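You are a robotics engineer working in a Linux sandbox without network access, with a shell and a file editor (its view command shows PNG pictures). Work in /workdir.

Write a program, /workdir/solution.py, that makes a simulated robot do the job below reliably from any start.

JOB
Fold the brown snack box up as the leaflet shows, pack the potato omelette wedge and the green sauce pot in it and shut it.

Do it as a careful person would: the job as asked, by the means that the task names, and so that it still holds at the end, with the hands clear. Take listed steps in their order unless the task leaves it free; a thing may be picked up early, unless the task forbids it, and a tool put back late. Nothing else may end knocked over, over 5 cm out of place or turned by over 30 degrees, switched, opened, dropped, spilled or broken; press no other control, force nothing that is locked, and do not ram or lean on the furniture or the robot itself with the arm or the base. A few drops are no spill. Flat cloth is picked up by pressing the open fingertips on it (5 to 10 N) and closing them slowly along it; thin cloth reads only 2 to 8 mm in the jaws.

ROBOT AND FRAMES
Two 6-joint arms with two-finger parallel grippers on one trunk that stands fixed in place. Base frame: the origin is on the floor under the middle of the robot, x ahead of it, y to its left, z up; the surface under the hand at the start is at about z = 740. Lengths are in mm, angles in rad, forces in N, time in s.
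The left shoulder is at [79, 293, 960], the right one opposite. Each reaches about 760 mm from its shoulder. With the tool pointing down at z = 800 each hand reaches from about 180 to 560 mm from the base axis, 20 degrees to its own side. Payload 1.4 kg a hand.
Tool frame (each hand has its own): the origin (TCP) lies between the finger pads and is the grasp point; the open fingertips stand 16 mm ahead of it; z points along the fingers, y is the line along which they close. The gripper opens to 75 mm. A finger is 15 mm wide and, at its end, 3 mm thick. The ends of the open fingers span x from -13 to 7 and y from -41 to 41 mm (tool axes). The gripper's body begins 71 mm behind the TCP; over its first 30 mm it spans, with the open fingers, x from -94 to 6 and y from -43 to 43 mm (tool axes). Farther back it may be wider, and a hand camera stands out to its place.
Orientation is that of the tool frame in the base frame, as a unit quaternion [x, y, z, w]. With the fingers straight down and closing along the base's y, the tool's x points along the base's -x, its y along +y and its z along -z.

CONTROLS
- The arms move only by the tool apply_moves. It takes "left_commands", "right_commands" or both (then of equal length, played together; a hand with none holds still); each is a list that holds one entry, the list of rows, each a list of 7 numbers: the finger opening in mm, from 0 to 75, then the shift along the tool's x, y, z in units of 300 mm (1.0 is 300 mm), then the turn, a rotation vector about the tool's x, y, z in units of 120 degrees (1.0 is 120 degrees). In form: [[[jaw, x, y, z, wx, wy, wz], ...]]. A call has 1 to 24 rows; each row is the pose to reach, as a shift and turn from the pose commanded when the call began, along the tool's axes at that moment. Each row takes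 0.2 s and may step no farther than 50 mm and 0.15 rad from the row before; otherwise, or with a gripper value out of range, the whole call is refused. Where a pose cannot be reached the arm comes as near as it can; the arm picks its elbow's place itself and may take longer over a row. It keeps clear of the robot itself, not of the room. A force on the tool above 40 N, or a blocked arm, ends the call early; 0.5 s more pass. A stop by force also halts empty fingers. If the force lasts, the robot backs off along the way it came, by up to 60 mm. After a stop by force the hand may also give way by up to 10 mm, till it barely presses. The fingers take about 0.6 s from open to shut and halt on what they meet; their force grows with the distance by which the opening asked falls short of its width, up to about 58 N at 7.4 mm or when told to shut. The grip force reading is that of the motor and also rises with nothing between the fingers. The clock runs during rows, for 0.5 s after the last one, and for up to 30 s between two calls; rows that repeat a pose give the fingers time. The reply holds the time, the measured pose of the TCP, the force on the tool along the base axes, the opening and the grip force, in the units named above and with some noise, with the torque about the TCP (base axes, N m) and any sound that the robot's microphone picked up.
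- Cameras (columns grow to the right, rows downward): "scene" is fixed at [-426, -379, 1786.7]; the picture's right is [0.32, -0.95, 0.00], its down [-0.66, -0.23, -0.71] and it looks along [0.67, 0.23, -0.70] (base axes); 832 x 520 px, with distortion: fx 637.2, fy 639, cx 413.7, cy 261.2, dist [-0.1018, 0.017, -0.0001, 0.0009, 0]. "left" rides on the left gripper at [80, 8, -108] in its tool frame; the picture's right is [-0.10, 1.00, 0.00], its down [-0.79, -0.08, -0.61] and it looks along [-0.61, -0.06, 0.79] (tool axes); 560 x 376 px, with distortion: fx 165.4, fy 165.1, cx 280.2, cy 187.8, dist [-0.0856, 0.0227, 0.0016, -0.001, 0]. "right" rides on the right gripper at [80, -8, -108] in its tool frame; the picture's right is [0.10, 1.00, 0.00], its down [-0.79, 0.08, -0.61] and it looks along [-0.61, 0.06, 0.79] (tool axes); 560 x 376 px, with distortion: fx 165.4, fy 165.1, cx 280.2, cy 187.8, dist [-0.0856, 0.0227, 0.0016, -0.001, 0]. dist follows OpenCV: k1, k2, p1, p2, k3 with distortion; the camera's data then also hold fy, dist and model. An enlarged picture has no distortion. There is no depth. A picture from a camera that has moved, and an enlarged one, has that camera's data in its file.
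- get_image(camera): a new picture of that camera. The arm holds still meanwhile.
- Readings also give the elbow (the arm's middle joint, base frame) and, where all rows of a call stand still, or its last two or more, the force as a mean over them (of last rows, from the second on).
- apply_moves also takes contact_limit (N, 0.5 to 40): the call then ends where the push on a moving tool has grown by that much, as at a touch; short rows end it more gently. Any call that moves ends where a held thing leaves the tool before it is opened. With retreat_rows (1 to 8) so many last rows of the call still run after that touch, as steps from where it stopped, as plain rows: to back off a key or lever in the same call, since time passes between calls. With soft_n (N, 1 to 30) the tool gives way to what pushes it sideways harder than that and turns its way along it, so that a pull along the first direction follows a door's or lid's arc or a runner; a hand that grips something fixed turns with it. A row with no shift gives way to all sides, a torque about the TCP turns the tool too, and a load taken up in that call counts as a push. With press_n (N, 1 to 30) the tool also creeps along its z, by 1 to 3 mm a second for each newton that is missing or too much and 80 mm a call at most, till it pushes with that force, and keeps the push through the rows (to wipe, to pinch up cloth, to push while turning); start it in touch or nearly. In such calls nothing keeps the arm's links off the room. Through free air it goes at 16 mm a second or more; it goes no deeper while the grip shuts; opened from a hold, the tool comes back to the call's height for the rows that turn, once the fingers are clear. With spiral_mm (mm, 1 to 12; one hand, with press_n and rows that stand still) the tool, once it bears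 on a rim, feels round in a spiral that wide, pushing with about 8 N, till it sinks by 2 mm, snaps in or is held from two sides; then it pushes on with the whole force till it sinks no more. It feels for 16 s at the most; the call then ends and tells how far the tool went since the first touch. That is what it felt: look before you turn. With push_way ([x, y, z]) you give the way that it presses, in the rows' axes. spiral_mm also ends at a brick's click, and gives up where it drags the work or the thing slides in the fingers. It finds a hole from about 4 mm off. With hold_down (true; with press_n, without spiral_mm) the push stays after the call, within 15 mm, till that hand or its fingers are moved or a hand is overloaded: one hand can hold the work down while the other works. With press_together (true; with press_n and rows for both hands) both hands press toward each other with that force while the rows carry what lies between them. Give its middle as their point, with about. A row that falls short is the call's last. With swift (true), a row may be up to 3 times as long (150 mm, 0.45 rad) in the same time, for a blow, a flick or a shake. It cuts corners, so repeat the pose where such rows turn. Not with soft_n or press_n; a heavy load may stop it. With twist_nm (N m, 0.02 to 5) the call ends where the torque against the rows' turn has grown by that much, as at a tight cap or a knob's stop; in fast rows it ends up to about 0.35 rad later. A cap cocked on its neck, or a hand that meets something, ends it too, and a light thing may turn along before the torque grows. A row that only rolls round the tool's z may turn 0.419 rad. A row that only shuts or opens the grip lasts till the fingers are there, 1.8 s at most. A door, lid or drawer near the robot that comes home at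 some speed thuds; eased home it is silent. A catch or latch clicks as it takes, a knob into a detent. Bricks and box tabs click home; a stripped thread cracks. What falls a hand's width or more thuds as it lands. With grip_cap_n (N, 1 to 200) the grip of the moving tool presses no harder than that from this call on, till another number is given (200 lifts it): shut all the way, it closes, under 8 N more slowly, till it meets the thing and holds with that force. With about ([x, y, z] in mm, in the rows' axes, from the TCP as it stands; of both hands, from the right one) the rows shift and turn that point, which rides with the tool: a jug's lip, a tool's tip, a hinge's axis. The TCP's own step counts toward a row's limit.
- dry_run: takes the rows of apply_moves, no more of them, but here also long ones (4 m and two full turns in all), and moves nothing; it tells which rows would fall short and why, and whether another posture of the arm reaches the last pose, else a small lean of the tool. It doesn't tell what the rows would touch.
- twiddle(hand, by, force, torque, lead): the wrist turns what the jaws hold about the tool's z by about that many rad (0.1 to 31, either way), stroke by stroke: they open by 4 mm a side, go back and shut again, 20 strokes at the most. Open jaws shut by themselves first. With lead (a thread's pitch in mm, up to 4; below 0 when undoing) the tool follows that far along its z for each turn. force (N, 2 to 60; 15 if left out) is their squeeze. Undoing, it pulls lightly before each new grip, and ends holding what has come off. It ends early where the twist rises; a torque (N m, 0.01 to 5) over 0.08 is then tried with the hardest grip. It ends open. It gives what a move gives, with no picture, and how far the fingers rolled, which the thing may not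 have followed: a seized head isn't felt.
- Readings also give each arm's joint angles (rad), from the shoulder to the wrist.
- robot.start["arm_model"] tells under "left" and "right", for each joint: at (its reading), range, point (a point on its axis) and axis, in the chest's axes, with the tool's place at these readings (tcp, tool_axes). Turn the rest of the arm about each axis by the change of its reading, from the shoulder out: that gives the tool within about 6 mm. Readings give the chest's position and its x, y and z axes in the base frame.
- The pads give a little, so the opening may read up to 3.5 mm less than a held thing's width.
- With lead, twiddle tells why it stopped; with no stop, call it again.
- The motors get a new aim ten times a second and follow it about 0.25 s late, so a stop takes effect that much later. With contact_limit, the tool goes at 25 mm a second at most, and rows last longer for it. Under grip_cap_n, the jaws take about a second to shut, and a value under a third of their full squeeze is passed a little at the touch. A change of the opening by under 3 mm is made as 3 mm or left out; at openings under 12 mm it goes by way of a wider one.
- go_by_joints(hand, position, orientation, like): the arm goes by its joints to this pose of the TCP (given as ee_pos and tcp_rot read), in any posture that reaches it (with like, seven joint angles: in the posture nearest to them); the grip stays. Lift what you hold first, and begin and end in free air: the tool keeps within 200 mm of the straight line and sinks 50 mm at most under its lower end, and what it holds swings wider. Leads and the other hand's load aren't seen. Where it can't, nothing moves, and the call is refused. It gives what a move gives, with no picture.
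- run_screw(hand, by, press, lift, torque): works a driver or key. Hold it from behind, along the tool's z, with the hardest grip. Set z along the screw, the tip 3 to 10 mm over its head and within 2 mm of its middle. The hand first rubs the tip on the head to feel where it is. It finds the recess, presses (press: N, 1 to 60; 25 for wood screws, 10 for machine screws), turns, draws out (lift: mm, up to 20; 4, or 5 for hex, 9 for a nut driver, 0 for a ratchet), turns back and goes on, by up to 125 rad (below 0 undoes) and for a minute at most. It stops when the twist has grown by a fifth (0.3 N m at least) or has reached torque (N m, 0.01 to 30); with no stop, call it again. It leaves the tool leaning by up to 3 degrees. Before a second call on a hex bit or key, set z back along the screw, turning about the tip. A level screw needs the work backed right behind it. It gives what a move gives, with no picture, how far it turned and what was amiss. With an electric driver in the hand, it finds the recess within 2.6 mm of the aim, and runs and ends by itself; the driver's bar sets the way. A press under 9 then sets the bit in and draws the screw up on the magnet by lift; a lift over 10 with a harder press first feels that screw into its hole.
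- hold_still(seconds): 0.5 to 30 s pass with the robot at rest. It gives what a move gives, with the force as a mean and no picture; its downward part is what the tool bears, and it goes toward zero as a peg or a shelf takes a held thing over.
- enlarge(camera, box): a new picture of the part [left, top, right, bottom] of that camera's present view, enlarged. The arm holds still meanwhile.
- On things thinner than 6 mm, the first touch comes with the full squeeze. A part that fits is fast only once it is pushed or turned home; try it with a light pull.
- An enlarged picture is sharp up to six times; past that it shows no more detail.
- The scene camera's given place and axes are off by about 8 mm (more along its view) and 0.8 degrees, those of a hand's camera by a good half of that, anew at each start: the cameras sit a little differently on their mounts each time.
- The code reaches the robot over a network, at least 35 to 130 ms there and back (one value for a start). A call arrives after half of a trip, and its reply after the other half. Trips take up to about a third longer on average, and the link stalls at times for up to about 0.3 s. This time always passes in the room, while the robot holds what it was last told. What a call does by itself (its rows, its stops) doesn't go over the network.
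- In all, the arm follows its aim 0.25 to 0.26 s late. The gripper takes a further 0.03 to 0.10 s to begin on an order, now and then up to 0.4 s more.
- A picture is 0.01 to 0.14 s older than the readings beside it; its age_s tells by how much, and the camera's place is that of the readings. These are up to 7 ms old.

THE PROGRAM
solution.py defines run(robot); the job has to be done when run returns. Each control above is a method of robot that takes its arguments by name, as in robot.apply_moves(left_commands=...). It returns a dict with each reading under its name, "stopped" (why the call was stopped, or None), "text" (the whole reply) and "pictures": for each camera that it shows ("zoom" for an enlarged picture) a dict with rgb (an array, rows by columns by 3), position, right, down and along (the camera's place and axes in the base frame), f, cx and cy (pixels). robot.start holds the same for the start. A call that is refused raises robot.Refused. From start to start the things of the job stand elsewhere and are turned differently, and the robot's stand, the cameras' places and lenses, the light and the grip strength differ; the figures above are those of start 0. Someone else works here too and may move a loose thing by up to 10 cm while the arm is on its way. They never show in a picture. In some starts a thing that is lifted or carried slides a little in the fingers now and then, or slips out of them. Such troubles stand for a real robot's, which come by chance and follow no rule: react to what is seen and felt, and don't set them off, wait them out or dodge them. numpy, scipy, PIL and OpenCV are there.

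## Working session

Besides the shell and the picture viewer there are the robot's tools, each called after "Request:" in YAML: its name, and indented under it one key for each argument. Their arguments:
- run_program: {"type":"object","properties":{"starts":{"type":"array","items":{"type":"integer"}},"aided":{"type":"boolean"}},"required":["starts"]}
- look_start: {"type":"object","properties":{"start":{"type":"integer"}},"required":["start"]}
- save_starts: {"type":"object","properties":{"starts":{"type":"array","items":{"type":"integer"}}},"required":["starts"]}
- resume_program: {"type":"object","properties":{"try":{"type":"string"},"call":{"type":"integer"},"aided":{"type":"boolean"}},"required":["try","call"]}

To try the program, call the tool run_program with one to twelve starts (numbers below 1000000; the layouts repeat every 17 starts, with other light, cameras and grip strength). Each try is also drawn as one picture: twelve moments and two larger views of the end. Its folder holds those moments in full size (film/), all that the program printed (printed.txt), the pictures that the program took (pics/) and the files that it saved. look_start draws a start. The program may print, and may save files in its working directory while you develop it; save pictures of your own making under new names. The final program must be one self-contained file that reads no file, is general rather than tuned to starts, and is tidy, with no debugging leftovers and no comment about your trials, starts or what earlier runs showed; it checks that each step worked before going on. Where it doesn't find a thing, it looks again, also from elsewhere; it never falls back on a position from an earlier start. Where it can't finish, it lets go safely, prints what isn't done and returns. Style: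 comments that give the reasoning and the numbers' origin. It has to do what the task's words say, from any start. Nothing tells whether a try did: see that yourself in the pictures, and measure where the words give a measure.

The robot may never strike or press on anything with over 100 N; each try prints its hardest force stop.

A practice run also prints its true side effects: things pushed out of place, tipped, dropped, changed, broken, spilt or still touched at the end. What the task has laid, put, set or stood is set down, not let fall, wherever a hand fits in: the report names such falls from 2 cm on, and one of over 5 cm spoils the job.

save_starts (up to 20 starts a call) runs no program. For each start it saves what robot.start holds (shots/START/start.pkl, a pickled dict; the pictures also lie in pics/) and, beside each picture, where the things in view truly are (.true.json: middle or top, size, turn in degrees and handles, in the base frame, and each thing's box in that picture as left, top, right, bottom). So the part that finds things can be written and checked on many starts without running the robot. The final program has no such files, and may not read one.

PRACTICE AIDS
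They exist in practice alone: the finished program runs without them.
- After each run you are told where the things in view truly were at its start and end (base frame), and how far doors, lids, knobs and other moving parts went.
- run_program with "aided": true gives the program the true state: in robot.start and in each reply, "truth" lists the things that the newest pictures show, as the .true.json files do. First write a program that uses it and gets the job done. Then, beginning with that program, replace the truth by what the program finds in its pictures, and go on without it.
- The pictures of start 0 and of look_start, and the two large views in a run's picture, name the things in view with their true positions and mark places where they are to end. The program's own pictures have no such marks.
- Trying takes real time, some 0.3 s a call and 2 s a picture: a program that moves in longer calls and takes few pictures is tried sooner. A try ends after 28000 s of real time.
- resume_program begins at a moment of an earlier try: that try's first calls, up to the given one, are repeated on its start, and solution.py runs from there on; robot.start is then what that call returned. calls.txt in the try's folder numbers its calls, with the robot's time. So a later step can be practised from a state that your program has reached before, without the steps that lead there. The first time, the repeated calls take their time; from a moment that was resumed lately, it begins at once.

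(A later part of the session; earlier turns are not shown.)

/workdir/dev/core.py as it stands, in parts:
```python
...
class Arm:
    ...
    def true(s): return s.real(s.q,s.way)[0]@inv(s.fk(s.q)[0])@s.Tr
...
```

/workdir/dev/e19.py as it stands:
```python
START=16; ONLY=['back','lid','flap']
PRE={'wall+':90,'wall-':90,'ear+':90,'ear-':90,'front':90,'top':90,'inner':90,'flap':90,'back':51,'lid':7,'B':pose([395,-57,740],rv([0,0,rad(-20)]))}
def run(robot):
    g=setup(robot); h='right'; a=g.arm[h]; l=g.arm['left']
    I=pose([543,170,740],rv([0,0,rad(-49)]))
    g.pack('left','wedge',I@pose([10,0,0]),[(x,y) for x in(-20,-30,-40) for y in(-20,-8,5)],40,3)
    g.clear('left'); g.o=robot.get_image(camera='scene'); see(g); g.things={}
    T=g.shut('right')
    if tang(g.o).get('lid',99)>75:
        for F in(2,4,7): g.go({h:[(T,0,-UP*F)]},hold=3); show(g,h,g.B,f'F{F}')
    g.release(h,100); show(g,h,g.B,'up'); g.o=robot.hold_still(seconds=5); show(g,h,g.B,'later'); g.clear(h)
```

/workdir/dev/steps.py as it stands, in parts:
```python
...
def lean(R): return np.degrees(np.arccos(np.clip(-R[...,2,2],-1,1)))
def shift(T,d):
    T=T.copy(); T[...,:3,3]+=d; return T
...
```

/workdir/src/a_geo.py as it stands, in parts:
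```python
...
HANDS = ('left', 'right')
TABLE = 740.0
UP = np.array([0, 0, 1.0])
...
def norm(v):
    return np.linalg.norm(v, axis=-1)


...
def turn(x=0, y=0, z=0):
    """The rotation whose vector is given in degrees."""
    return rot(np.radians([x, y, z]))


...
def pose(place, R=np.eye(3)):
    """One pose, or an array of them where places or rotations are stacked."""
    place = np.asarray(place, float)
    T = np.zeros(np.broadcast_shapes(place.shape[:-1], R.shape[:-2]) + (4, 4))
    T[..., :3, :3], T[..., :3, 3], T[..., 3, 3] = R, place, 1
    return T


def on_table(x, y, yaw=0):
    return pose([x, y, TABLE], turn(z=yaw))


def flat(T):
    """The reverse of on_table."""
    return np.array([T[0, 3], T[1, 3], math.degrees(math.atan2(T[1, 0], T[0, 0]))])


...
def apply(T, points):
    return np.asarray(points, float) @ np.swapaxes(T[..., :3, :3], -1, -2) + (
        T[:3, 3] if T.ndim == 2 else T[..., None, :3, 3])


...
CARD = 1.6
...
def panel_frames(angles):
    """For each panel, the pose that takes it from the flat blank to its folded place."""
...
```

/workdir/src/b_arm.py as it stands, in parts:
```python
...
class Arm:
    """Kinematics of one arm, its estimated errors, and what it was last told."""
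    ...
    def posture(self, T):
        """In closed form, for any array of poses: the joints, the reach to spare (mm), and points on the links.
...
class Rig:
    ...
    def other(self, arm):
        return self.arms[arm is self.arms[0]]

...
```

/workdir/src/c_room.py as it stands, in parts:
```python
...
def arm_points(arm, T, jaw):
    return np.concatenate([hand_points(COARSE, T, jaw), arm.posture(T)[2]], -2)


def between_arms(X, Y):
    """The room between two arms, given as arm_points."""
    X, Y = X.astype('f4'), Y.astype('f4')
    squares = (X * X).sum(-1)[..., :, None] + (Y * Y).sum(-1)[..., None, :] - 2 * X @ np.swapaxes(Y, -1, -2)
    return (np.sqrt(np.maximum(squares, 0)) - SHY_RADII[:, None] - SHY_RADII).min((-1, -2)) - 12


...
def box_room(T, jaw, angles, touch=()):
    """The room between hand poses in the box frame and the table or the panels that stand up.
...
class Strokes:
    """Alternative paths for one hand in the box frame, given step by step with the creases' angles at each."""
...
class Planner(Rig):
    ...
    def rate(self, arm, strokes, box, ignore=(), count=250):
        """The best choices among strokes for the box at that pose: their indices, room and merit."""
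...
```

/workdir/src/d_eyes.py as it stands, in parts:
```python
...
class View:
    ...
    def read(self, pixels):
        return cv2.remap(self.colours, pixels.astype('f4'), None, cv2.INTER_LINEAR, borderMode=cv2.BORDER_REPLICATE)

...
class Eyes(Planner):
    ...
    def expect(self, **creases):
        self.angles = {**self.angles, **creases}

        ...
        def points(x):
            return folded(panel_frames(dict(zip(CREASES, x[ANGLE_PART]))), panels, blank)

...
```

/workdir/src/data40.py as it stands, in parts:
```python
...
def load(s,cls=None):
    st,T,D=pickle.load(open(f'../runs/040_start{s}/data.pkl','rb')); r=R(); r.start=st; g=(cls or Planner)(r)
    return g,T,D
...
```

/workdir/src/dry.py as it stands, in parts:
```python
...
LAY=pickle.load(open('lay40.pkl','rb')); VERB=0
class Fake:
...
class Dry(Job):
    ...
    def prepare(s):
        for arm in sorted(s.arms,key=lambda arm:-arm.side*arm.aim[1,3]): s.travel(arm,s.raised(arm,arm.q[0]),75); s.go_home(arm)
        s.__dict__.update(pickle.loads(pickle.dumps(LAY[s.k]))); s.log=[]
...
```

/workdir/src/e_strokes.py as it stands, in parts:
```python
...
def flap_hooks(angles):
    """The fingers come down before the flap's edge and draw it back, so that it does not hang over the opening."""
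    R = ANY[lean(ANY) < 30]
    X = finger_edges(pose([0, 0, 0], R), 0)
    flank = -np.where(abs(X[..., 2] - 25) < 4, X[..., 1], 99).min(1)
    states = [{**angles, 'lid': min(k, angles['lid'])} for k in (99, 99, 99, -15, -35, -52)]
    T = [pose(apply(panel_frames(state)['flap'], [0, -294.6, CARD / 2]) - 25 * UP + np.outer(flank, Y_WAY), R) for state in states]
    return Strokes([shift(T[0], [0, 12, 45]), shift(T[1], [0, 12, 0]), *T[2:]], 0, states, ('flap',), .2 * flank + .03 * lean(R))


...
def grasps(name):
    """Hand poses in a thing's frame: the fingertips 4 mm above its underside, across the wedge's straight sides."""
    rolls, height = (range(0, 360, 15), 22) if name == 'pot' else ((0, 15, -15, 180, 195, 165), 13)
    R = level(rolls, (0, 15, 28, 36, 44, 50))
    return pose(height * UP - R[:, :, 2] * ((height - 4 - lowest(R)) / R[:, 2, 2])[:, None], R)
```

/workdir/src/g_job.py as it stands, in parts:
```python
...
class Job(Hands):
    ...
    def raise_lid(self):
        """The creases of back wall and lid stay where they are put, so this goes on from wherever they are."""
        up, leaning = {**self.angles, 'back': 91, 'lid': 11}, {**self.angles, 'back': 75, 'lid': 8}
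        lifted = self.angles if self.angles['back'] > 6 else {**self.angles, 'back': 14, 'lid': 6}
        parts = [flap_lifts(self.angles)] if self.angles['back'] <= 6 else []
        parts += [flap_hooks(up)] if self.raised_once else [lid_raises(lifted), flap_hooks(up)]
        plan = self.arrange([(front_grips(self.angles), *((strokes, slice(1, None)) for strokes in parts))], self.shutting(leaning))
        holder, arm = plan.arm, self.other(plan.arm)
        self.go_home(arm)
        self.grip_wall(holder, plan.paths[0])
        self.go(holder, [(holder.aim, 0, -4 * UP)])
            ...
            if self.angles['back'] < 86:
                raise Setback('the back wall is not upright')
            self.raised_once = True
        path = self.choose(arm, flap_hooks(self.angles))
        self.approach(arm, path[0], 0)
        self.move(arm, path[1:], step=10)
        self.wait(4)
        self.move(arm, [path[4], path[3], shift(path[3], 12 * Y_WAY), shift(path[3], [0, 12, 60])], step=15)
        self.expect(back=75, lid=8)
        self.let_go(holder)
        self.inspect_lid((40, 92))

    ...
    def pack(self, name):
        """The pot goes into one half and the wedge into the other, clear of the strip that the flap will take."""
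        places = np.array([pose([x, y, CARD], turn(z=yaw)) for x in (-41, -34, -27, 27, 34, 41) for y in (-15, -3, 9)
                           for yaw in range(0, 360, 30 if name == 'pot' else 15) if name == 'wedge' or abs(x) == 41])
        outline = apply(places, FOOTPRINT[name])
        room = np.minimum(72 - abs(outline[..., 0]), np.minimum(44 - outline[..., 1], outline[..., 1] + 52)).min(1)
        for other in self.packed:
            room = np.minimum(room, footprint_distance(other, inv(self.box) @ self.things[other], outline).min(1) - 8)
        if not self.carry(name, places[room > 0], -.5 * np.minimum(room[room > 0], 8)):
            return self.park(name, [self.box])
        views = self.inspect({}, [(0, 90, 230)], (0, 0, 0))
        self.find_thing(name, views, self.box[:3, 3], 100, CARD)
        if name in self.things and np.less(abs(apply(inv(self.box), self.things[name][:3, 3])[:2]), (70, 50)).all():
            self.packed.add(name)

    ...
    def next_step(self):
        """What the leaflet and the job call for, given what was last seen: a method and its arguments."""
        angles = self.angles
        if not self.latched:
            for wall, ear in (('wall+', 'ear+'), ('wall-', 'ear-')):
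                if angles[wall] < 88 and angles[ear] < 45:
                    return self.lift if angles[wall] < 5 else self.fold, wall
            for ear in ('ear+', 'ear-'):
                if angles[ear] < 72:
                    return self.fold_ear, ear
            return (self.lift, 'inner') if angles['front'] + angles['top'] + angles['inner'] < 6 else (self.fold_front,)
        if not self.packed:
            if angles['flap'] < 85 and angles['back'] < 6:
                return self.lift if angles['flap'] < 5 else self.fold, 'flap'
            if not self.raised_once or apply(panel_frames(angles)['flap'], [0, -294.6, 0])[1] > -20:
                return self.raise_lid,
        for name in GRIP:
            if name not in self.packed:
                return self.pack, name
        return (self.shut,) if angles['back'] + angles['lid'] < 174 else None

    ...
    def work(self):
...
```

```bash
cd /workdir/src; cat > t.py <<'E'
import sys; sys.argv=['x']
exec(open('dry.py').read().split("if __name__")[0])
r=Fake(13); G=r.g=Dry(r); G.k=13; G.prepare()
G.angles.update({'wall+':90,'wall-':90,'ear+':90,'ear-':90,'front':90,'top':92,'inner':88,'back':75,'lid':8,'flap':95})
print(apply(panel_frames(G.angles)['flap'],[[0,-294.6,0],[0,-241,0]]))
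for name in ('pot','wedge'):
  Gr=grasps(name); w=GRIP[name][0]
  for pl in ([41,-3,0],[41,9,0],[-34,-3,90],[-34,0,270]):
    P=pose([*pl[:2],CARD],turn(z=pl[2])); T=P@Gr
    for h in (0,50,100):
        rm=box_room(shift(T,h*UP),w+10,G.angles); k=np.argsort(-rm)[:4]; print(name,pl,h,rm[k],lean(T[k]),T[k][:,:2,0].round(1).tolist())
E
python t.py; grep -n "def pack" -A32 ../dev/steps.py ../dev/e19.py | cut -c1-260 | head -70
```

```text
[[  0.  -38.8 179.5]
 [  0.  -92.3 177.6]]
pot [41, -3, 0] 0 [6.7 6.2 5.2 4.5] [ 0. 15. 28. 15.] [[1.0, 0.0], [0.9, -0.2], [0.9, 0.0], [1.0, 0.0]]
pot [41, -3, 0] 50 [15.9 14.  12.3 11.1] [15. 15.  0.  0.] [[0.9, -0.2], [-1.0, 0.0], [0.9, -0.5], [1.0, -0.3]]
pot [41, -3, 0] 100 [43.4 43.  42.9 42.8] [36. 28. 36. 36.] [[-0.2, -0.8], [-0.0, -0.9], [-0.0, -0.8], [0.2, -0.8]]
pot [41, 9, 0] 0 [ 0.2 -0.3 -0.4 -1.8] [ 0. 15. 28.  0.] [[1.0, 0.3], [0.8, 0.5], [0.9, -0.2], [1.0, 0.0]]
pot [41, 9, 0] 50 [12.  12.  11.7 11.7] [ 0.  0. 15. 15.] [[1.0, 0.0], [-1.0, 0.0], [-1.0, 0.0], [1.0, 0.0]]
pot [41, 9, 0] 100 [44.6 43.4 43.4 43.3] [36. 44. 36. 28.] [[-0.4, -0.7], [-0.4, -0.6], [-0.2, -0.8], [-0.2, -0.9]]
pot [-34, -3, 90] 0 [6.7 6.5 6.2 5.7] [ 0. 36. 15. 28.] [[-1.0, 0.0], [-0.8, 0.0], [-0.9, -0.2], [-0.9, 0.2]]
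pot [-34, -3, 90] 50 [14.2 14.  11.4 11.1] [15. 15. 15.  0.] [[-0.9, -0.2], [1.0, -0.0], [0.9, -0.2], [-0.9, -0.5]]
pot [-34, -3, 90] 100 [45.3 44.7 44.6 44.5] [36. 28. 36. 36.] [[0.2, -0.8], [-0.0, -0.9], [-0.0, -0.8], [-0.2, -0.8]]
pot [-34, 0, 270] 0 [7.2 7.2 6.5 5.6] [ 0. 15. 28. 15.] [[-1.0, 0.0], [-1.0, 0.0], [-0.9, 0.0], [-0.9, 0.2]]
pot [-34, 0, 270] 50 [15.8 14.5 13.2 13.1] [15. 15.  0. 15.] [[-0.9, -0.2], [1.0, -0.0], [-0.9, -0.5], [0.9, -0.2]]
pot [-34, 0, 270] 100 [45.4 44.7 44.6 44.5] [36. 28. 36. 36.] [[0.2, -0.8], [-0.0, -0.9], [-0.0, -0.8], [-0.2, -0.8]]
wedge [41, -3, 0] 0 [6.7 5.6 5.2 4.5] [ 0. 15. 28. 15.] [[1.0, 0.0], [0.9, -0.2], [0.9, 0.0], [1.0, 0.0]]
wedge [41, -3, 0] 50 [16.2 13.2 11.1  9.7] [15. 15.  0. 28.] [[0.9, -0.2], [-1.0, 0.0], [1.0, -0.3], [0.9, -0.2]]
wedge [41, -3, 0] 100 [28.6 22.  20.6 14. ] [50. 44. 50. 50.] [[-0.6, -0.2], [-0.7, -0.2], [-0.6, 0.0], [-0.6, 0.2]]
wedge [41, 9, 0] 0 [5.5 3.7 3.7 3.7] [ 0.  0. 15. 28.] [[1.0, 0.3], [1.0, 0.0], [1.0, 0.0], [0.9, 0.0]]
wedge [41, 9, 0] 50 [16.5 15.1 14.7 14.7] [15.  0.  0.  0.] [[1.0, 0.0], [1.0, -0.3], [1.0, 0.0], [-1.0, 0.0]]
wedge [41, 9, 0] 100 [34.  28.  22.3 20.9] [50. 44. 50. 50.] [[-0.6, -0.2], [-0.7, -0.2], [-0.6, 0.0], [0.6, -0.2]]
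wedge [-34, -3, 90] 0 [5.9 5.2 2.7 0.5] [36. 28. 28. 36.] [[0.2, 0.8], [0.2, 0.9], [0.0, 0.9], [0.0, 0.8]]
wedge [-34, -3, 90] 50 [15.9 13.9 13.9 13. ] [50. 50. 50. 44.] [[0.0, 0.6], [-0.2, 0.6], [0.2, 0.6], [0.0, 0.7]]
wedge [-34, -3, 90] 100 [47.1 46.9 46.6 46.6] [36. 36. 28. 36.] [[-0.2, -0.8], [0.2, -0.8], [-0.0, -0.9], [-0.0, -0.8]]
wedge [-34, 0, 270] 0 [5.2 3.3 2.7 2.7] [28. 36. 15. 28.] [[0.2, 0.9], [0.2, 0.8], [0.0, 1.0], [0.0, 0.9]]
wedge [-34, 0, 270] 50 [16.5 15.9 15.8 14.2] [50. 50. 44. 50.] [[0.2, 0.6], [0.0, 0.6], [0.0, 0.7], [-0.2, 0.6]]
wedge [-34, 0, 270] 100 [47.2 47.1 46.9 46.8] [28. 36. 36. 28.] [[-0.2, -0.9], [-0.2, -0.8], [0.2, -0.8], [0.2, -0.9]]
../dev/steps.py:170:    def pack(s,h,n,I,spots,width,grip):
../dev/steps.py-171-        a=s.arm[h]; turns=np.arange(24)*15 if n=='pot' else[0,180,15,195,-15,165]; zc=22 if n=='pot' else 13
../dev/steps.py-172-        R=np.array([axes(-UP,[cosd(t),sind(t),0])@rv([0,rad(l),0]) for t in turns for l in(0,15,-15,28,-28,36,-36,44,-44)])
../dev/steps.py-173-        G=poses([0,0,zc]+R[:,:,2]*((zc-4-low(R))/-R[:,2,2])[:,None],R); T=I@G; jaw=min(width+24,75)
../dev/steps.py-174-        m=np.minimum(s.margin(h,np.stack([shift(T,UP*110),T],1),jaw,touch=(n,)),15)-lean(R)*.05; J=np.argsort(-m)[:24]
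../dev/steps.py-175-        P=np.array([pose([x,y,CARD],rv([0,0,rad(t)])) for x,y in spots for t in range(0,360,15)])
../dev/steps.py-176-        if n=='wedge':
../dev/steps.py-177-            X=np.array([app(p,[[-47,0,0],[24,24.5,0],[24,-24.5,0],[28,0,0]]) for p in P]); P=P[((X[...,0]>-72)&(X[...,0]<8)&(X[...,1]>-52)&(X[...,1]<38)).all(1)]
../dev/steps.py-178-        P=s.B@P; Q=(P[None]@G[J][:,None]).reshape(-1,4,4)
../dev/steps.py-179-        i,mp=s.choose(h,np.stack([shift(Q,UP*100),Q],1),width+10,cost=-np.repeat(m[J]+4*np.minimum(m[J],0),len(P)),enough=8,touch=(n,),what=n); T,Q=T[J[i//len(P)]],Q[i]; print(m[J[i//len(P)]],app(inv(s.B),P[i%len(P)][:3,3]))
../dev/steps.py-180-        s.travel(h,shift(T,UP*70),jaw); s.go({h:[shift(T,UP*25),T]},step=12); s.go({h:[(T,width+8)]}); s.go({h:[(T,0)]},hold=10,grip_cap_n=grip); show(s,h,s.B,'grip')
../dev/steps.py-181-        del s.things[n]; s.go({h:[shift(T,UP*15),shift(T,UP*110)]},step=15); show(s,h,s.B,'lifted'); w=a.opening
../dev/steps.py-182-        s.travel(h,shift(Q,UP*100)); s.go({h:[shift(Q,UP*20)]},step=15); s.go({h:[Q,shift(Q,-UP)]},step=5,hold=2); show(s,h,s.B,'down')
../dev/steps.py-183-        a.jaw=w+10; s.go({h:[(Q,w+10)]},hold=3,grip_cap_n=200); s.go({h:[shift(Q,UP*100)]},step=15); show(s,h,s.B,'left'); see(s); print({k:app(inv(s.B),v[0]) for k,v in s.things.items()})
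../dev/steps.py-184-    def flap_pose(s,R,l,f):
../dev/steps.py-185-        F=frames({'back':91,'lid':l,'flap':f})['flap']; P=app(F,[0,-294.6+14,0]); P=P+UP*max(72-P[2],0)+0*R[...,0]
../dev/steps.py-186-        return s.B@to_touch(poses(P,R),0,'flap',F,-F[:3,2])[0]
../dev/steps.py-187-    def shut(s,h):
../dev/steps.py-188-        o=s.other(h).name; b,l=s.ang['back'],s.ang['lid']; f=s.ang['flap']; L=[(b,l,100),(b,l,100),(91,l+3,95),(91,28,80),(91,46,65),(91,53,65),(91,60,65),(91,67,65),(91,74,65),(91,90,65)]; R=GRID; Q=[s.lid_pose(R,*k) for k in L]
../dev/steps.py-189-        T=np.stack([q[0] for q in Q],1); T[:,0]=shift(T[:,0],Q[0][1]*25); up=np.array([q[2] for q in Q]).T; K=[{'back':b,'lid':l} for b,l,_ in L]
../dev/steps.py-190-        U=np.stack([s.B@poses([0,66,50]+0*R[:,0],R)]+[s.flap_pose(R,*k) for k in((46,f),(53,108),(60,116),(67,114),(74,110))],1); U=np.concatenate([shift(U[:,:1],s.way([0,15,0])+UP*40),U],1)
../dev/steps.py-191-        j,m=s.choose(o,U,0,cost=(abs(lean(R)-36)*.1+10*(R[:,1,2]+1)),angs=K[:2]+K[4:9],touch=('flap','front','top','inner'),what='tuck',rival=None); U=U[j]
../dev/steps.py-192-        s.clear(h); s.travel(o,U[0],0); s.go({o:[shift(U[1],s.way([0,15,0])),U[1]]},step=10)
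../dev/steps.py-193-        Y=spheres(s.arm[o],U[3],0)[2]; c=apart(spheres(s.arm[h],T[:,4:9],0)[2],Y).min(1)
../dev/steps.py-194-        i,m=s.choose(h,T,0,cost=up.mean(1)*.4+lean(R)*.03-4*np.minimum(c-10,0),angs=K,touch=('lid','flap','back'),what='shut'); print(up[i],c[i]); T=T[i]; N=[-q[1]*.7 for q in Q]
../dev/steps.py-195-        s.travel(h,shift(T[0],UP*50),0); s.go({h:[T[0],T[1]]},step=12)
../dev/steps.py-196-        for k in(2,3,4): s.go({h:[(T[k],0,N[k])]},step=10); show(s,h,s.B,str(L[k]))
../dev/steps.py-197-        s.go({o:[shift(U[1],s.way([0,18,0])),shift(U[2],s.way([0,18,0])),U[2]]},step=10); show(s,o,s.B,'tuck')
../dev/steps.py-198-        for k in(5,6,7,8): s.go({h:[(T[k],0,N[k])],o:[U[k-2]]},step=5); show(s,h,s.B,str(L[k])); show(s,o,s.B)
../dev/steps.py-199-        s.go({o:[U[-1]@pose([0,0,-60])]},step=15); show(s,o,s.B,'out'); s.clear(o)
../dev/steps.py-200-        s.go({h:[(T[-1],0,N[-1])]},step=6); show(s,h,s.B,'down')
../dev/steps.py-201-        return T[-1]
```

```bash
cd /workdir/src; cat > t.py <<'E'
import sys; sys.argv=['x']
exec(open('dry.py').read().split("if __name__")[0])
r=Fake(13); G=r.g=Dry(r); G.k=13; G.prepare()
G.angles.update({'wall+':90,'wall-':90,'ear+':90,'ear-':90,'front':90,'top':92,'inner':88,'back':75,'lid':8,'flap':95})
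G.box=on_table(444,-93,-44); G.things={}
name='pot';Gr=grasps(name); w=GRIP[name][0]
for x in (41,-41):
    P=pose([x,-3,CARD]); T=P@Gr
    S=Strokes([shift(T,100*UP),T],w+10,[G.angles]*2); print(len(S.T),np.sort(S.room)[::-1][:10])
    for arm in G.arms:
        i,room,sc=G.rate(arm,S,G.box); print(arm.name,room[:5],lean(S.T[i[:5],1]))
E
python t.py
```

```text
7 [-3.  -4.8 -5.3 -5.6 -5.7 -5.8 -5.8]
left [ -5.6 -12.2 -28.6 -44.5 -49.3] [36. 44. 36. 50. 44.]
right [ -40.1  -67.7 -111.4 -127.3 -130.6] [36. 28. 36. 36. 44.]
7 [-3.  -4.8 -5.3 -5.6 -5.7 -5.8 -5.8]
left [ -67.6  -82.4  -93.5  -95.8 -112.5] [36. 44. 36. 50. 44.]
right [  -5.8 -144.6 -184.  -190.4 -221.5] [28. 36. 36. 44. 36.]
```

```bash
cd /workdir; ls runs | tail -22 | tr '\n' ' '; tail -40 dev/e19.py | cut -c1-250; for r in runs/038* runs/039*; do echo $r; cut -c1-220 $r/printed.txt | tail -42; done
```

```text
030_start16 031_start16 032_start16 033_start16 034_start16 035_start16 036_start16 037_start16 038_start16 039_start16 040_start0 040_start1 040_start11 040_start12 040_start13 040_start14 040_start15 040_start2 040_start3 040_start5 040_start7 040_start9 START=16; ONLY=['back','lid','flap']
PRE={'wall+':90,'wall-':90,'ear+':90,'ear-':90,'front':90,'top':90,'inner':90,'flap':90,'back':51,'lid':7,'B':pose([395,-57,740],rv([0,0,rad(-20)]))}
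def run(robot):
    g=setup(robot); h='right'; a=g.arm[h]; l=g.arm['left']
    I=pose([543,170,740],rv([0,0,rad(-49)]))
    g.pack('left','wedge',I@pose([10,0,0]),[(x,y) for x in(-20,-30,-40) for y in(-20,-8,5)],40,3)
    g.clear('left'); g.o=robot.get_image(camera='scene'); see(g); g.things={}
    T=g.shut('right')
    if tang(g.o).get('lid',99)>75:
        for F in(2,4,7): g.go({h:[(T,0,-UP*F)]},hold=3); show(g,h,g.B,f'F{F}')
    g.release(h,100); show(g,h,g.B,'up'); g.o=robot.hold_still(seconds=5); show(g,h,g.B,'later'); g.clear(h)
runs/038_start16
t585  r p [ -3. -66. 106.] err [-3. -2. -2.] jaw 0 G 45 | back=84 ear-=90 flap=89 front=90 inner=86 lid=11 top=95 wall+=90 wall-=90 box 392 -60 741 161 t0
t586  r p [ -3. -59. 103.] err [-3. -2. -2.] jaw 0 G 46 | back=87 ear-=90 flap=89 front=90 inner=86 lid=11 top=95 wall+=90 wall-=90 box 392 -60 741 161 t0
t587  r p [ -3. -52. 100.] err [-3. -2. -3.] jaw 0 G 45 | back=91 ear-=90 flap=89 front=90 inner=86 lid=11 top=95 wall+=90 wall-=90 box 392 -60 741 161 t0
t589 off r p [  -0. -100.  121.] err [-0. -0. -1.] jaw 0 G 45 | back=91 ear-=90 flap=89 front=90 inner=86 lid=11 top=95 wall+=90 wall-=90 box 392 -60 741 161 t0
hook right z [-0.1, 0.18, -0.98] x [-0.01, -0.98, -0.18] {'reach': 23, 'table': 163, 'room': 99, 'trunk': 99, 'pot': 99, 'wedge': 99, 'box': 36, 'rival': 5}
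t598  r p [  1.  28. 141.] err [ 1.  0. -1.] jaw 0 G 46 | back=91 ear-=90 flap=89 front=90 inner=86 lid=11 top=95 wall+=90 wall-=90 box 392 -60 741 161 t0
t600  r p [  0. -26. 163.] err [ 0. -1. -2.] jaw 0 G 45 | back=75 ear-=90 flap=86 front=90 inner=86 lid=9 top=95 wall+=90 wall-=90 box 392 -60 741 161 t0
t601  r p [  0. -70. 164.] err [ 0.  0. -1.] jaw 0 G 46 | back=62 ear-=90 flap=86 front=90 inner=86 lid=7 top=95 wall+=90 wall-=90 box 392 -60 741 161 t0
t603  r p [   0. -106.  153.] err [ 0.  1. -1.] jaw 0 G 45 | back=51 ear-=90 flap=90 front=90 inner=86 lid=7 top=95 wall+=90 wall-=90 box 392 -60 741 161 t0
t610 let go r p [  0. -13. 225.] err [ 0. -0. -0.] jaw 0 G 46 | back=51 ear-=90 flap=90 front=90 inner=86 lid=7 top=95 wall+=90 wall-=90 box 391 -60 741 161 t0
t616 done r p [  1. -13. 225.] err [ 0. -0. -0.] jaw 0 G 45 | back=51 ear-=90 flap=90 front=90 inner=86 lid=7 top=94 wall+=90 wall-=90 box 391 -60 741 161 t0
pot left z [0.49, -0.49, -0.72] x [-0.51, 0.51, -0.69] {'reach': 113, 'table': 21, 'room': 99, 'trunk': 99, 'wedge': 99, 'box': -1, 'rival': 99}
12.8 [ 42.  -10.    1.6]
t629 grip l p [199. 235.   5.] err [-1. -2. -2.] jaw 51 G 8 | back=51 ear-=90 flap=90 front=90 inner=86 lid=7 top=94 wall+=90 wall-=90 box 391 -60 741 161 t0
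t631 lifted l p [196. 239. 110.] err [-4.  2. -8.] jaw 51 G 8 | back=51 ear-=90 flap=90 front=90 inner=86 lid=7 top=94 wall+=90 wall-=90 box 391 -60 741 161 t0
t639 down l p [ 48. -20.   7.] err [-3. -0. -2.] jaw 51 G 8 | back=51 ear-=90 flap=90 front=90 inner=86 lid=7 top=94 wall+=90 wall-=90 box 391 -59 741 161 t0
t642 left l p [ 53. -19. 106.] err [ 1.  1. -4.] jaw 61 G 0 | back=51 ear-=90 flap=90 front=90 inner=86 lid=7 top=94 wall+=90 wall-=90 box 396 -56 741 160 t0
{'wedge': array([ 61. , 262.7,  12. ]), 'pot': array([ 36.9, -13.2,  14. ])}
wedge left z [0.26, -0.0, -0.97] x [-0.97, 0.0, -0.26] {'reach': 64, 'table': 28, 'room': 99, 'trunk': 99, 'pot': 25, 'box': 20, 'rival': 97}
14.25 [-35.   -8.    1.6]
t651 grip l p [ 70. 256.   4.] err [-1. -1. -1.] jaw 41 G 6 | back=51 ear-=90 flap=90 front=90 inner=86 lid=7 top=94 wall+=90 wall-=90 box 396 -56 741 160 t0
t654 lifted l p [ 70. 260. 116.] err [-1.  3.  0.] jaw 41 G 6 | back=51 ear-=90 flap=90 front=90 inner=86 lid=7 top=94 wall+=90 wall-=90 box 396 -56 741 160 t0
t660 down l p [-36.  -8.  12.] err [-3. -0.  6.] jaw 40 G 2 | back=51 ear-=90 flap=90 front=90 inner=86 lid=7 top=94 wall+=90 wall-=90 box 396 -56 741 160 t0
t664 left l p [-33.  -6. 105.] err [ 0.  2. -2.] jaw 51 G 0 | back=51 ear-=90 flap=90 front=90 inner=86 lid=7 top=94 wall+=90 wall-=90 box 396 -56 741 160 t0
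{'pot': array([ 37.1, -13.1,  14. ]), 'wedge': array([-43. ,  -9.3,  34. ])}
tuck left z [-0.0, -0.72, -0.69] x [-0.0, -0.69, 0.72] {'reach': 75, 'table': 32, 'room': 99, 'trunk': 99, 'box': 18}
shut right z [0.1, 0.18, -0.98] x [-0.99, 0.01, -0.1] {'reach': 124, 'table': 84, 'room': 99, 'trunk': 99, 'box': 11, 'rival': 25}
[0. 0. 0. 0. 0. 0. 0. 0. 0.] 11.253671299792288
t678 0 r p [  0. -59. 153.] err [ 0.  4. -0.] jaw 0 G 45 | back=51 ear-=90 flap=90 front=90 inner=86 lid=7 top=94 wall+=90 wall-=90 box 395 -57 741 160 t0
t680 25 r p [  0. -22. 135.] err [0. 7. 1.] jaw 0 G 46 | back=51 ear-=90 flap=90 front=90 inner=86 lid=7 top=94 wall+=90 wall-=90 box 395 -57 741 160 t0
t681 52 r p [ -1.  -6. 102.] err [-1.  4. -1.] jaw 0 G 46 | back=51 ear-=90 flap=90 front=90 inner=86 lid=7 top=94 wall+=90 wall-=90 box 395 -57 741 160 t0
t684 tuck l p [-2. 44. 93.] err [-2.  0. -2.] jaw 0 G 46 | back=51 ear-=90 flap=90 front=90 inner=86 lid=7 top=94 wall+=90 wall-=90 box 395 -57 741 160 t0
t686 62 r p [-0. -0. 92.] err [-0.  4. -2.] jaw 0 G 46 | back=51 ear-=90 flap=90 front=90 inner=86 lid=7 top=94 wall+=90 wall-=90 box 395 -57 741 160 t0
t687 73 r p [-1.  2. 80.] err [-1.  1. -2.] jaw 0 G 46 | back=51 ear-=90 flap=90 front=90 inner=86 lid=7 top=94 wall+=90 wall-=90 box 395 -57 741 160 t0
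t689 out l p [ -0.  98. 112.] err [-0.  0. -1.] jaw 0 G 46 | back=51 ear-=90 flap=90 front=90 inner=86 lid=7 top=94 wall+=90 wall-=90 box 395 -57 741 160 t0
t694 down r p [-4. -0. 58.] err [-4. -4. -5.] jaw 0 G 45 | back=51 ear-=90 flap=90 front=90 inner=86 lid=7 top=94 wall+=90 wall-=90 box 395 -57 741 160 t0
t695 F3 r p [-5. -3. 53.] err [ -5.  -7. -11.] jaw 0 G 46 | back=51 ear-=90 flap=90 front=90 inner=86 lid=7 top=94 wall+=90 wall-=90 box 395 -57 741 160 t0
t696 F6 r p [ -7. -10.  46.] err [ -7. -14. -18.] jaw 0 G 46 | back=51 ear-=90 flap=90 front=90 inner=86 lid=7 top=94 wall+=90 wall-=90 box 395 -57 741 160 t0
t698 F10 r p [-12. -22.  33.] err [-12. -26. -30.] jaw 0 G 46 | back=51 ear-=90 flap=90 front=90 inner=86 lid=7 top=94 wall+=90 wall-=90 box 395 -57 741 160 t0
t699 F14 r p [-16. -30.  27.] err [-16. -34. -36.] jaw 0 G 46 | back=51 ear-=90 flap=90 front=90 inner=86 lid=7 top=94 wall+=90 wall-=90 box 395 -57 741 160 t0
t701 up r p [ -3.  -7. 162.] err [ 2. -2. -1.] jaw 0 G 46 | back=51 ear-=90 flap=90 front=90 inner=86 lid=7 top=94 wall+=90 wall-=90 box 395 -57 741 160 t0
t707 later r p [ -3.  -7. 162.] err [ 2. -2. -1.] jaw 0 G 46 | back=51 ear-=90 flap=90 front=90 inner=86 lid=7 top=94 wall+=90 wall-=90 box 395 -57 741 160 t0
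runs/039_start16
wedge left z [0.25, -0.07, -0.97] x [-0.93, 0.25, -0.26] {'reach': 62, 'table': 28, 'room': 99, 'trunk': 99, 'pot': 17, 'box': 22, 'rival': 98}
14.25 [-30.   -8.    1.6]
t652 grip l p [ 71. 256.   6.] err [-0. -1.  0.] jaw 42 G 7 | back=51 flap=90 lid=7 box 396 -56 741 160 t0
t655 lifted l p [ 71. 258. 113.] err [-0.  1. -2.] jaw 42 G 6 | back=51 flap=90 lid=7 box 396 -56 741 160 t0
t661 down l p [-31. -10.   7.] err [-3. -1.  1.] jaw 42 G 7 | back=51 flap=90 lid=7 box 396 -56 741 160 t0
t664 left l p [-27.  -7. 105.] err [ 1.  1. -2.] jaw 52 G 0 | back=51 flap=90 lid=7 box 396 -56 741 160 t0
{'pot': array([ 37. , -13.2,  14. ]), 'wedge': array([-43.7,  -2.1,  14. ])}
tuck left z [-0.0, -0.72, -0.69] x [-0.0, -0.69, 0.72] {'reach': 78, 'table': 34, 'room': 99, 'trunk': 99, 'box': 10}
shut right z [0.36, 0.62, -0.69] x [-0.87, 0.5, -0.0] {'reach': 61, 'table': 77, 'room': 58, 'trunk': 66, 'box': 33, 'rival': 45}
[0. 0. 0. 0. 0. 0. 0. 0. 0. 0.] 32.5896531995415
t683 (91, 9.8, 95) r p [ -0. -48. 157.] err [-0. -1. -0.] jaw 0 G 46 | back=91 flap=90 lid=7 box 395 -57 742 160 t1
t685 (91, 28, 80) r p [ -1. -27. 132.] err [-1. -2. -3.] jaw 0 G 46 | back=91 flap=90 lid=25 box 396 -57 743 160 t2
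t686 (91, 46, 65) r p [  1. -13. 112.] err [1. 3. 3.] jaw 0 G 46 | back=91 flap=90 lid=43 box 396 -56 741 160 t0
t689 tuck l p [ -1.  53. 111.] err [-1.  0. -4.] jaw 0 G 45 | back=91 flap=93 lid=43 box 396 -56 741 160 t0
t690 (91, 53, 65) r p [  1.  -8. 106.] err [1. 2. 3.] jaw 0 G 46 | back=91 flap=106 lid=50 box 396 -56 741 160 t0
t690  l p [-1. 50. 94.] err [-1.  1. -1.] jaw 0 G 46 | back=91 flap=106 lid=50 box 396 -56 741 160 t0
t692 (91, 60, 65) r p [  0.  -3. 100.] err [0. 2. 3.] jaw 0 G 46 | back=91 flap=112 lid=56 box 396 -56 741 160 t0
t692  l p [-0. 50. 80.] err [-0.  1. -1.] jaw 0 G 45 | back=91 flap=112 lid=56 box 396 -56 741 160 t0
t693 (91, 67, 65) r p [ 1.  1. 93.] err [1. 2. 3.] jaw 0 G 45 | back=91 flap=111 lid=63 box 396 -56 741 160 t0
t693  l p [-2. 53. 71.] err [-2.  1. -1.] jaw 0 G 46 | back=91 flap=111 lid=63 box 396 -56 741 160 t0
t694 (91, 74, 65) r p [ 1.  4. 85.] err [1. 3. 3.] jaw 0 G 46 | back=91 flap=104 lid=69 box 397 -56 741 160 t0
t694  l p [-0. 57. 71.] err [-0.  2. -1.] jaw 0 G 46 | back=91 flap=104 lid=69 box 397 -56 741 160 t0
t696 out l p [ -1.  99. 111.] err [-1.  1. -2.] jaw 0 G 45 | back=91 flap=104 lid=69 box 397 -56 741 160 t0
t700 down r p [ 1.  7. 68.] err [1. 3. 4.] jaw 0 G 46 | back=91 flap=98 lid=84 box 397 -56 741 160 t0
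t702 F2 r p [ 0.  6. 65.] err [0. 2. 1.] jaw 0 G 45 | back=91 flap=98 lid=86 box 397 -56 741 160 t0
t703 F4 r p [-0.  4. 62.] err [-0. -0. -2.] jaw 0 G 46 | back=91 flap=98 lid=88 box 397 -56 741 160 t0
t705 F7 r p [-3. -0. 57.] err [-3. -5. -7.] jaw 0 G 46 | back=91 flap=98 lid=92 box 397 -56 741 160 t0
t707 up r p [-19. -31. 157.] err [ 1. -1.  1.] jaw 0 G 45 | back=91 flap=98 lid=92 box 397 -56 741 160 t0
t712 later r p [-19. -31. 157.] err [ 1. -1.  1.] jaw 0 G 45 | back=91 flap=98 lid=92 box 397 -56 741 160 t0
```

```bash
cd /workdir/src; python - <<'E'
s=open('e_strokes.py').read()
s=s.replace("""    states = [{**angles, 'lid': min(k, angles['lid'])} for k in (99, 99, 99, -15, -35, -52)]
""","""    states = [{**angles, 'back': min(k, angles['back'])} for k in (99, 99, 99, 78, 68, 66 - angles['lid'] / 2)]
""")
open('e_strokes.py','w').write(s)
s=open('g_job.py').read()
s=s.replace("'back': 75, 'lid': 8}","'back': 62, 'lid': 8}").replace("self.expect(back=75, lid=8)","self.expect(back=62, lid=8)").replace("[0, -294.6, 0])[1] > -20","[0, -294.6, 0])[1] > -52")
s=s.replace("if name == 'wedge' or abs(x) == 41])","if name == 'wedge' or abs(x) > 30])")
open('g_job.py','w').write(s)
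E
export OMP_NUM_THREADS=1 OPENBLAS_NUM_THREADS=1; (timeout 550 python dry.py 13 0 1 2 3 7 > /tmp/d1.txt 2>&1 &  timeout 550 python dry.py 5 9 11 12 14 15 > /tmp/d2.txt 2>&1; wait); cat /tmp/d1.txt /tmp/d2.txt
```

```text
13 OK [331. -86. -44.] calls 233 pics 63 sim 631 cpu 27 
    liftl+:R15 foldl+:R18 wedge:L28 Pw[544,208] D[394,-63,-20] liftl-:R15 D[419,-63,-32] foldl-:L20 earr+:L18 earr-:L17 D[394,-63,-20] lifter:L4 D[319,-63,-32] front:L8 D[394,-63,-20] liftap:R15 foldap:R11 D[444,-93,-44] raise_lid:L2(10s) pot:L50 wedge:L15 shut:L9
pack wedge: no hand can take the wedge
0 STUCK setback [400. -16. -41.] calls 208 pics 55 sim 585 cpu 26 
    pot:L15 Pp[580,232] liftl+:R15 foldl+:R15 D[394,-63,-20] liftl-:R15 D[394,-63,-32] foldl-:L23 earr+:L19 D[394,-63,-20] earr-:L17 lifter:L4 D[319,-63,-32] front:L8 D[394,-63,-20] liftap:R15 foldap:R17 D[444,-123,-32] raise_lid:L2(10s) pot:L28
1 OK [ 303. -105.  -69.] calls 246 pics 66 sim 659 cpu 29 
    pot:L0 Pp[544,208] liftl+:R15 wedge:L36 Pw[652,136] D[394,-33,-20] foldl+:R20 liftl-:R15 D[419,-63,-32] foldl-:L20 earr+:L18 earr-:L17 D[394,-63,-20] lifter:L4 D[319,-63,-32] front:L8 D[394,-63,-20] liftap:R15 foldap:R13 D[444,-93,-44] raise_lid:L2(10s) pot:L15 wedge:L44 shut:L9
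  NOVIEW ['wall-', 'ear-']
2 OK [ 467. -155.    8.] calls 264 pics 71 sim 694 cpu 34 
    pot:L0 Pp[448,244] D[444,-153,-8] liftl+:R15 D[469,-63,-32] foldl+:R21 D[469,-123,-44] liftl-:R8 D[494,-93,-44] foldl-:L14 D[444,-63,-8] earr+:L17 wedge:L28 Pw[580,232] D[494,-63,-8] earr-:L17 D[444,-63,-8] lifter:L4 D[444,-123,4] front:L11 liftap:R15 foldap:R6 D[469,-123,-32] raise_lid:L1(12s) pot:L28 wedge:L44 shut:L10
3 OK [342. -60. -61.] calls 239 pics 64 sim 658 cpu 30 
    pot:L0 Pp[508,220] liftl+:R15 foldl+:R18 liftl-:R15 wedge:L44 Pw[628,172] D[394,-63,-32] foldl-:L23 earr+:L19 D[394,-63,-20] earr-:L17 lifter:L4 D[319,-63,-32] front:L8 D[394,-63,-20] liftap:R15 foldap:R17 D[444,-123,-32] raise_lid:L2(10s) pot:L28 wedge:L44 shut:L11
7 OK [ 391. -200.  -18.] calls 218 pics 57 sim 614 cpu 30 
    liftl+:R15 foldl+:R19 pot:L0 Pp[364,256] D[419,-63,-20] liftl-:R15 foldl-:L17 earr+:L19 earr-:L17 lifter:L4 D[419,-123,4] front:L5 liftap:R15 foldap:R10 D[369,-183,-20] raise_lid:L2(11s) pot:L28 wedge:L36 shut:L11
5 OK [ 437. -143.  -75.] calls 242 pics 65 sim 653 cpu 29 
    liftl+:R15 D[394,-63,-20] foldl+:R16 D[394,-123,-20] liftl-:R13 D[419,-93,-32] foldl-:L10 earr+:L8 earr-:L15 D[394,-63,-20] lifter:L4 D[319,-123,-32] front:L8 D[394,-63,-20] liftap:R15 foldap:R17 D[369,-183,-20] raise_lid:L2(11s) pot:L36 wedge:R50 Pw[508,100] wedge:L36 shut:L11
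fold wall-: no hand can take the wedge
9 STUCK setback [ 355. -132.  -10.] calls 42 pics 10 sim 119 cpu 3 
    liftl+:R15 foldl+:R14 liftl-:R8 pot:L0 Pp[520,232]
fold_ear ear+: no hand can take the wedge
11 STUCK setback [ 346. -170.  -29.] calls 62 pics 15 sim 169 cpu 4 
    pot:L0 Pp[532,208] liftl+:R15 foldl+:R19 liftl-:R15 D[419,-63,-32] foldl-:L20
12 OK [ 258. -148.  -79.] calls 248 pics 66 sim 677 cpu 27 
    pot:L0 Pp[520,232] D[369,-33,-32] liftl+:R15 foldl+:R14 liftl-:R15 wedge:L44 Pw[628,172] D[419,-63,-32] foldl-:L20 earr+:L12 earr-:L17 D[394,-63,-20] lifter:L4 D[319,-63,-32] front:L8 D[394,-63,-20] liftap:R15 foldap:R17 D[469,-33,-56] raise_lid:L2(9s) pot:L15 wedge:L44 shut:L7
14 OK [ 398. -208.  -35.] calls 248 pics 64 sim 679 cpu 30 
    liftl+:R15 pot:L0 Pp[472,232] D[394,-63,-20] foldl+:R16 liftl-:R15 wedge:L36 Pw[340,256] D[394,-63,-32] foldl-:L23 D[394,-63,-20] earr+:L17 earr-:L17 lifter:L4 D[419,-123,4] front:L13 liftap:R15 foldap:R10 D[369,-183,-20] raise_lid:L2(10s) pot:L28 wedge:L44 shut:L11
15 OK [386. -56. -26.] calls 218 pics 58 sim 615 cpu 28 
    liftl+:R15 foldl+:R16 liftl-:R15 D[395,-62,-32] foldl-:L23 earr+:L19 D[393,-63,-20] earr-:L17 lifter:L4 D[319,-63,-32] front:L4 D[394,-63,-20] liftap:R15 foldap:R17 D[444,-123,-32] raise_lid:L2(10s) pot:R36 wedge:L28 shut:L11
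```

```bash
cd /workdir/src; cat > t.py <<'E'
import sys; sys.argv=['x']
exec(open('dry.py').read().split("if __name__")[0])
for k in sorted(LAY):
  r=Fake(k); G=r.g=Dry(r); G.k=k; G.prepare()
  W=G.things['wedge']; Gr=grasps('wedge'); T=W@Gr; out=[]
  for arm in G.arms:
    S=np.stack([shift(T,50*UP),T],1); sp=arm.posture(S)[1].min(1); rm=G.room(arm,S,65,('wedge','pot')).min(1); rp=G.room(arm,S,65,('wedge',)).min(1); bx=box_room(T@np.eye(4)-np.pad(np.full((len(T),1,1),TABLE),((0,0),(2,1),(3,0))),65,G.angles)
    m=np.minimum(np.minimum(sp,rp),bx); i=m.argmax(); out.append(f'{arm.name[0]} n={(m>0).sum()} best {m[i]:.0f} sp {sp[i]:.0f} room {rm[i]:.0f} pot {rp[i]:.0f} tab {bx[i]:.0f} lean {lean(T[i]):.0f}')
  print(k,flat(W).round(),'pot',flat(G.things['pot']).round()[:2],'leaf',flat(G.leaflet).round(),*out,sep=' | ')
E
python t.py
```

```text
0 | [ 676.   24. -156.] | pot | [532. 132.] | leaf | [ 438. -354. -131.] | l n=0 best -15 sp -15 room 127 pot 77 tab 3 lean 50 | r n=0 best -9 sp -9 room 124 pot 85 tab 3 lean 50
1 | [560.  44.  42.] | pot | [440.  64.] | leaf | [ 403. -361. -137.] | l n=6 best 20 sp 20 room 190 pot 43 tab 23 lean 36 | r n=9 best 23 sp 24 room 167 pot 43 tab 23 lean 36
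2 | [560. 144. 123.] | pot | [440.  64.] | leaf | [ 802. -144.  -98.] | l n=15 best 25 sp 53 room 222 pot 73 tab 25 lean 28 | r n=0 best -83 sp -83 room 119 pot 58 tab -15 lean 50
3 | [568.  -8.  90.] | pot | [404.  92.] | leaf | [ 417. -396. -134.] | l n=5 best 19 sp 28 room 200 pot 78 tab 19 lean 44 | r n=6 best 19 sp 33 room 68 pot 68 tab 19 lean 44
5 | [ 700.  -64. -147.] | pot | [636. 192.] | leaf | [ 564. -298. -146.] | l n=0 best -77 sp -77 room 56 pot 56 tab -15 lean 50 | r n=2 best 3 sp 5 room 65 pot 65 tab 3 lean 50
7 | [480. 212.  57.] | pot | [432.  80.] | leaf | [ 683. -186. -110.] | l n=30 best 26 sp 34 room 186 pot 47 tab 26 lean 0 | r n=2 best 3 sp 23 room 142 pot 17 tab 3 lean 50
9 | [ 596.    4. -132.] | pot | [496. 132.] | leaf | [ 508. -214. -125.] | l n=0 best -15 sp -15 room 6 pot 6 tab -4 lean 44 | r n=7 best 8 sp 48 room 8 pot 8 tab 19 lean 44
11 | [ 572. -108.   84.] | pot | [352.  32.] | leaf | [ 375. -389. -146.] | l n=0 best -12 sp -12 room 125 pot 125 tab 3 lean 50 | r n=9 best 23 sp 44 room 27 pot 27 tab 23 lean 36
12 | [600.  32. 180.] | pot | [344. 100.] | leaf | [ 431. -312. -119.] | l n=8 best 23 sp 27 room 100 pot 100 tab 23 lean 36 | r n=4 best 19 sp 25 room 96 pot 96 tab 19 lean 44
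13 | [524.  88.  15.] | pot | [696.  96.] | leaf | [ 396. -382. -155.] | l n=16 best 26 sp 26 room 206 pot 101 tab 26 lean 15 | r n=8 best 23 sp 25 room 182 pot 119 tab 23 lean 36
14 | [568. 116.  57.] | pot | [388. 168.] | leaf | [ 599. -207.  -83.] | l n=7 best 23 sp 26 room 37 pot 37 tab 23 lean 36 | r n=5 best 8 sp 8 room 33 pot 33 tab 19 lean 44
15 | [496. 204.  96.] | pot | [620. -80.] | leaf | [ 417. -368. -134.] | l n=41 best 26 sp 55 room 229 pot 229 tab 26 lean 0 | r n=0 best -4 sp -4 room 119 pot 119 tab 3 lean 50
```

```bash
cd /workdir/src; ls ../shots | tr '\n' ' '; cat > t.py <<'E'
import sys,json; sys.argv=['x']
exec(open('dry.py').read().split("if __name__")[0])
for k in range(17):
  T={}
  for c in('scene','left','right'):
     for t in json.load(open(f'../shots/{k}/pics/000_{c}.true.json'))['things']: T[t['name']]=t
  st=pickle.load(open(f'../shots/{k}/start.pkl','rb')); A=[Arm(h,st) for h in HANDS]
  w=[t for n,t in T.items() if 'wedge' in n][0]; p=[t for n,t in T.items() if 'pot' in n and 'wedge' not in n][0]; l=T.get('leaflet'); b=[t for n,t in T.items() if n.endswith('box')][0]
  o=[]
  for a in A:
    d=np.array(w['centre'][:2])-a.points[0][:2]; o.append(f"{a.name[0]} D{norm(d):.0f} off {(w['yaw']-math.degrees(math.atan2(d[1],d[0]))+90)%180-90:.0f}")
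  print(k,'box',np.round(b['centre'][:2]),round(b['yaw']-180),'wedge',np.round(w['centre'][:2]),round(w['yaw']),*o,'pot',np.round(p['centre'][:2]),[round(norm(np.array(p['centre'][:2])-a.points[0][:2])) for a in A],'leaf',l and np.round(l['centre'][:2]))
print(A[0].points[0],A[0].low,A[0].high)
E
python t.py
```

```text
0 1 10 11 12 13 14 15 16 2 3 4 5 6 7 8 9 0 box [408. -17.] -41 wedge [696.  27.] -152 l D692 off 51 r D715 off 1 pot [537. 131.] [506, 643] leaf [ 520. -425.]
1 box [ 312. -105.] -69 wedge [568.  39.] 44 l D571 off 71 r D611 off 10 pot [449.  63.] [456, 532] leaf [ 477. -430.]
2 box [ 471. -155.] -352 wedge [572. 141.] 125 l D536 off -38 r D676 off 84 pot [442.  67.] [447, 530] leaf None
3 box [331. -57.] -60 wedge [563. -10.] 91 l D591 off -57 r D581 off 61 pot [393.  93.] [392, 515] leaf [ 473. -460.]
4 box [ 399. -251.] -48 wedge [595.  -5.] -109 l D616 off -79 r D611 off 42 pot [416.  73.] [422, 516] leaf [ 626. -415.]
5 box [ 435. -148.] -75 wedge [709. -65.] -150 l D745 off 59 r D690 off 10 pot [635. 186.] [586, 753] leaf [ 614. -383.]
6 box [ 437. -133.] -12 wedge [724.  82.] -63 l D699 off -45 r D766 off 87 pot [688. -61.] [724, 672] leaf None
7 box [ 402. -202.] -18 wedge [491. 206.] 57 l D441 off 69 r D665 off 7 pot [445.  81.] [443, 542] leaf None
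8 box [ 432. -111.] -3 wedge [556. 153.] -171 l D517 off 26 r D672 off -33 pot [393. 127.] [375, 541] leaf None
9 box [ 354. -129.] -10 wedge [604.  15.] -131 l D614 off 77 r D629 off 19 pot [493. 136.] [463, 614] leaf [ 588. -264.]
10 box [ 429. -144.] -30 wedge [667.  98.] 39 l D640 off 57 r D726 off 6 pot [485. 135.] [456, 608] leaf [ 682. -372.]
11 box [ 351. -175.] -29 wedge [ 581. -121.] 85 l D670 off -56 r D551 off 66 pot [357.  27.] [403, 442] leaf [ 431. -473.]
12 box [ 257. -149.] -79 wedge [612.  33.] 178 l D613 off 24 r D645 off -33 pot [342.  97.] [347, 487] leaf [ 510. -362.]
13 box [340. -87.] -44 wedge [528.  88.] 19 l D514 off 43 r D608 off -21 pot [706.  96.] [677, 758] leaf [ 439. -477.]
14 box [ 407. -211.] -35 wedge [576. 106.] 57 l D551 off 78 r D657 off 19 pot [399. 167.] [364, 577] leaf None
15 box [378. -58.] -26 wedge [493. 197.] 100 l D445 off -67 r D659 off 51 pot [610. -80.] [669, 592] leaf [ 475. -439.]
16 box [454. -51.] -15 wedge [543. 170.] -49 l D500 off -34 r D674 off 87 pot [644. 100.] [617, 708] leaf [ 599. -357.]
[ 60.  300.  919.1] [-2.6 -1.5  0.  -1.5  0.  -2.1] [3.  2.1 3.1 1.5 3.1 2.1]
```

```bash
cd /workdir/src; cat > t.py <<'E'
import sys; sys.argv=['x']
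exec(open('dry.py').read().split("if __name__")[0])
_i=Strokes.__init__
def init(s,*a,**k):
    _i(s,*a,**k); print(sys._getframe(1).f_code.co_name,len(s.T),s.room.max().round(),end=' | ')
Strokes.__init__=init
_p=Dry.arrange
def arr(s,*d):
    p=_p(s,*d); print('->',s.log[-1]); 
    if 'raise' in s.log[-1] or 'front' in s.log[-1]:
        for i,P in enumerate(p.paths):
            a=p.arm if i==0 else s.other(p.arm); T=s.box@P
            print('   ',a.name,'spare',a.posture(T)[1].min().round(),'room',s.room(a,T,10).min().round(),'z',P[1,:3,2],'x',P[1,:3,0],P[1,:3,3],'gap',i and between_arms(arm_points(p.arm,s.box@p.paths[0][-1],10),arm_points(a,T,10)).round())
    return p
Dry.arrange=arr
r=Fake(15); G=r.g=Dry(r); G.k=15; G.work()
E
python t.py
```

```text
pinches 24 19.0 | -> arr:R15
folds 179 28.0 | holds 1343 24.0 | -> arr:R16
pinches 24 19.0 | -> arr:R15
folds 179 28.0 | holds 1216 24.0 | holds 644 24.0 | -> arr:L23
ear_pushes 452 23.0 | wall_grips 24 22.0 | -> arr:L19
ear_pushes 446 23.0 | wall_grips 24 22.0 | holds 416 24.0 | -> arr:L17
pinches 12 4.0 | -> arr:L4
holds 635 24.0 | front_strokes 12 15.0 | ridge_presses 42 83.0 | front_strokes 12 15.0 | ridge_presses 42 83.0 | holds 406 24.0 | -> arr:L4
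pinches 24 19.0 | front_grips 44 45.0 | -> arr:R15
folds 179 26.0 | holds 1173 24.0 | -> arr:R17
flap_lifts 10 51.0 | lid_raises 381 37.0 | flap_hooks 300 47.0 | front_grips 44 45.0 | flap_tucks 489 11.0 | lid_closes 511 50.0 | front_grips 44 45.0 | -> arr:L2(11s)
flap_lifts 10 51.0 | lid_raises 381 37.0 | flap_hooks 300 47.0 | carry 210 26.0 | carry 178 3.0 | carry 60 26.0 | carry 958 15.0 | flap_tucks 489 11.0 | lid_closes 511 50.0 | -> arr:L11
```

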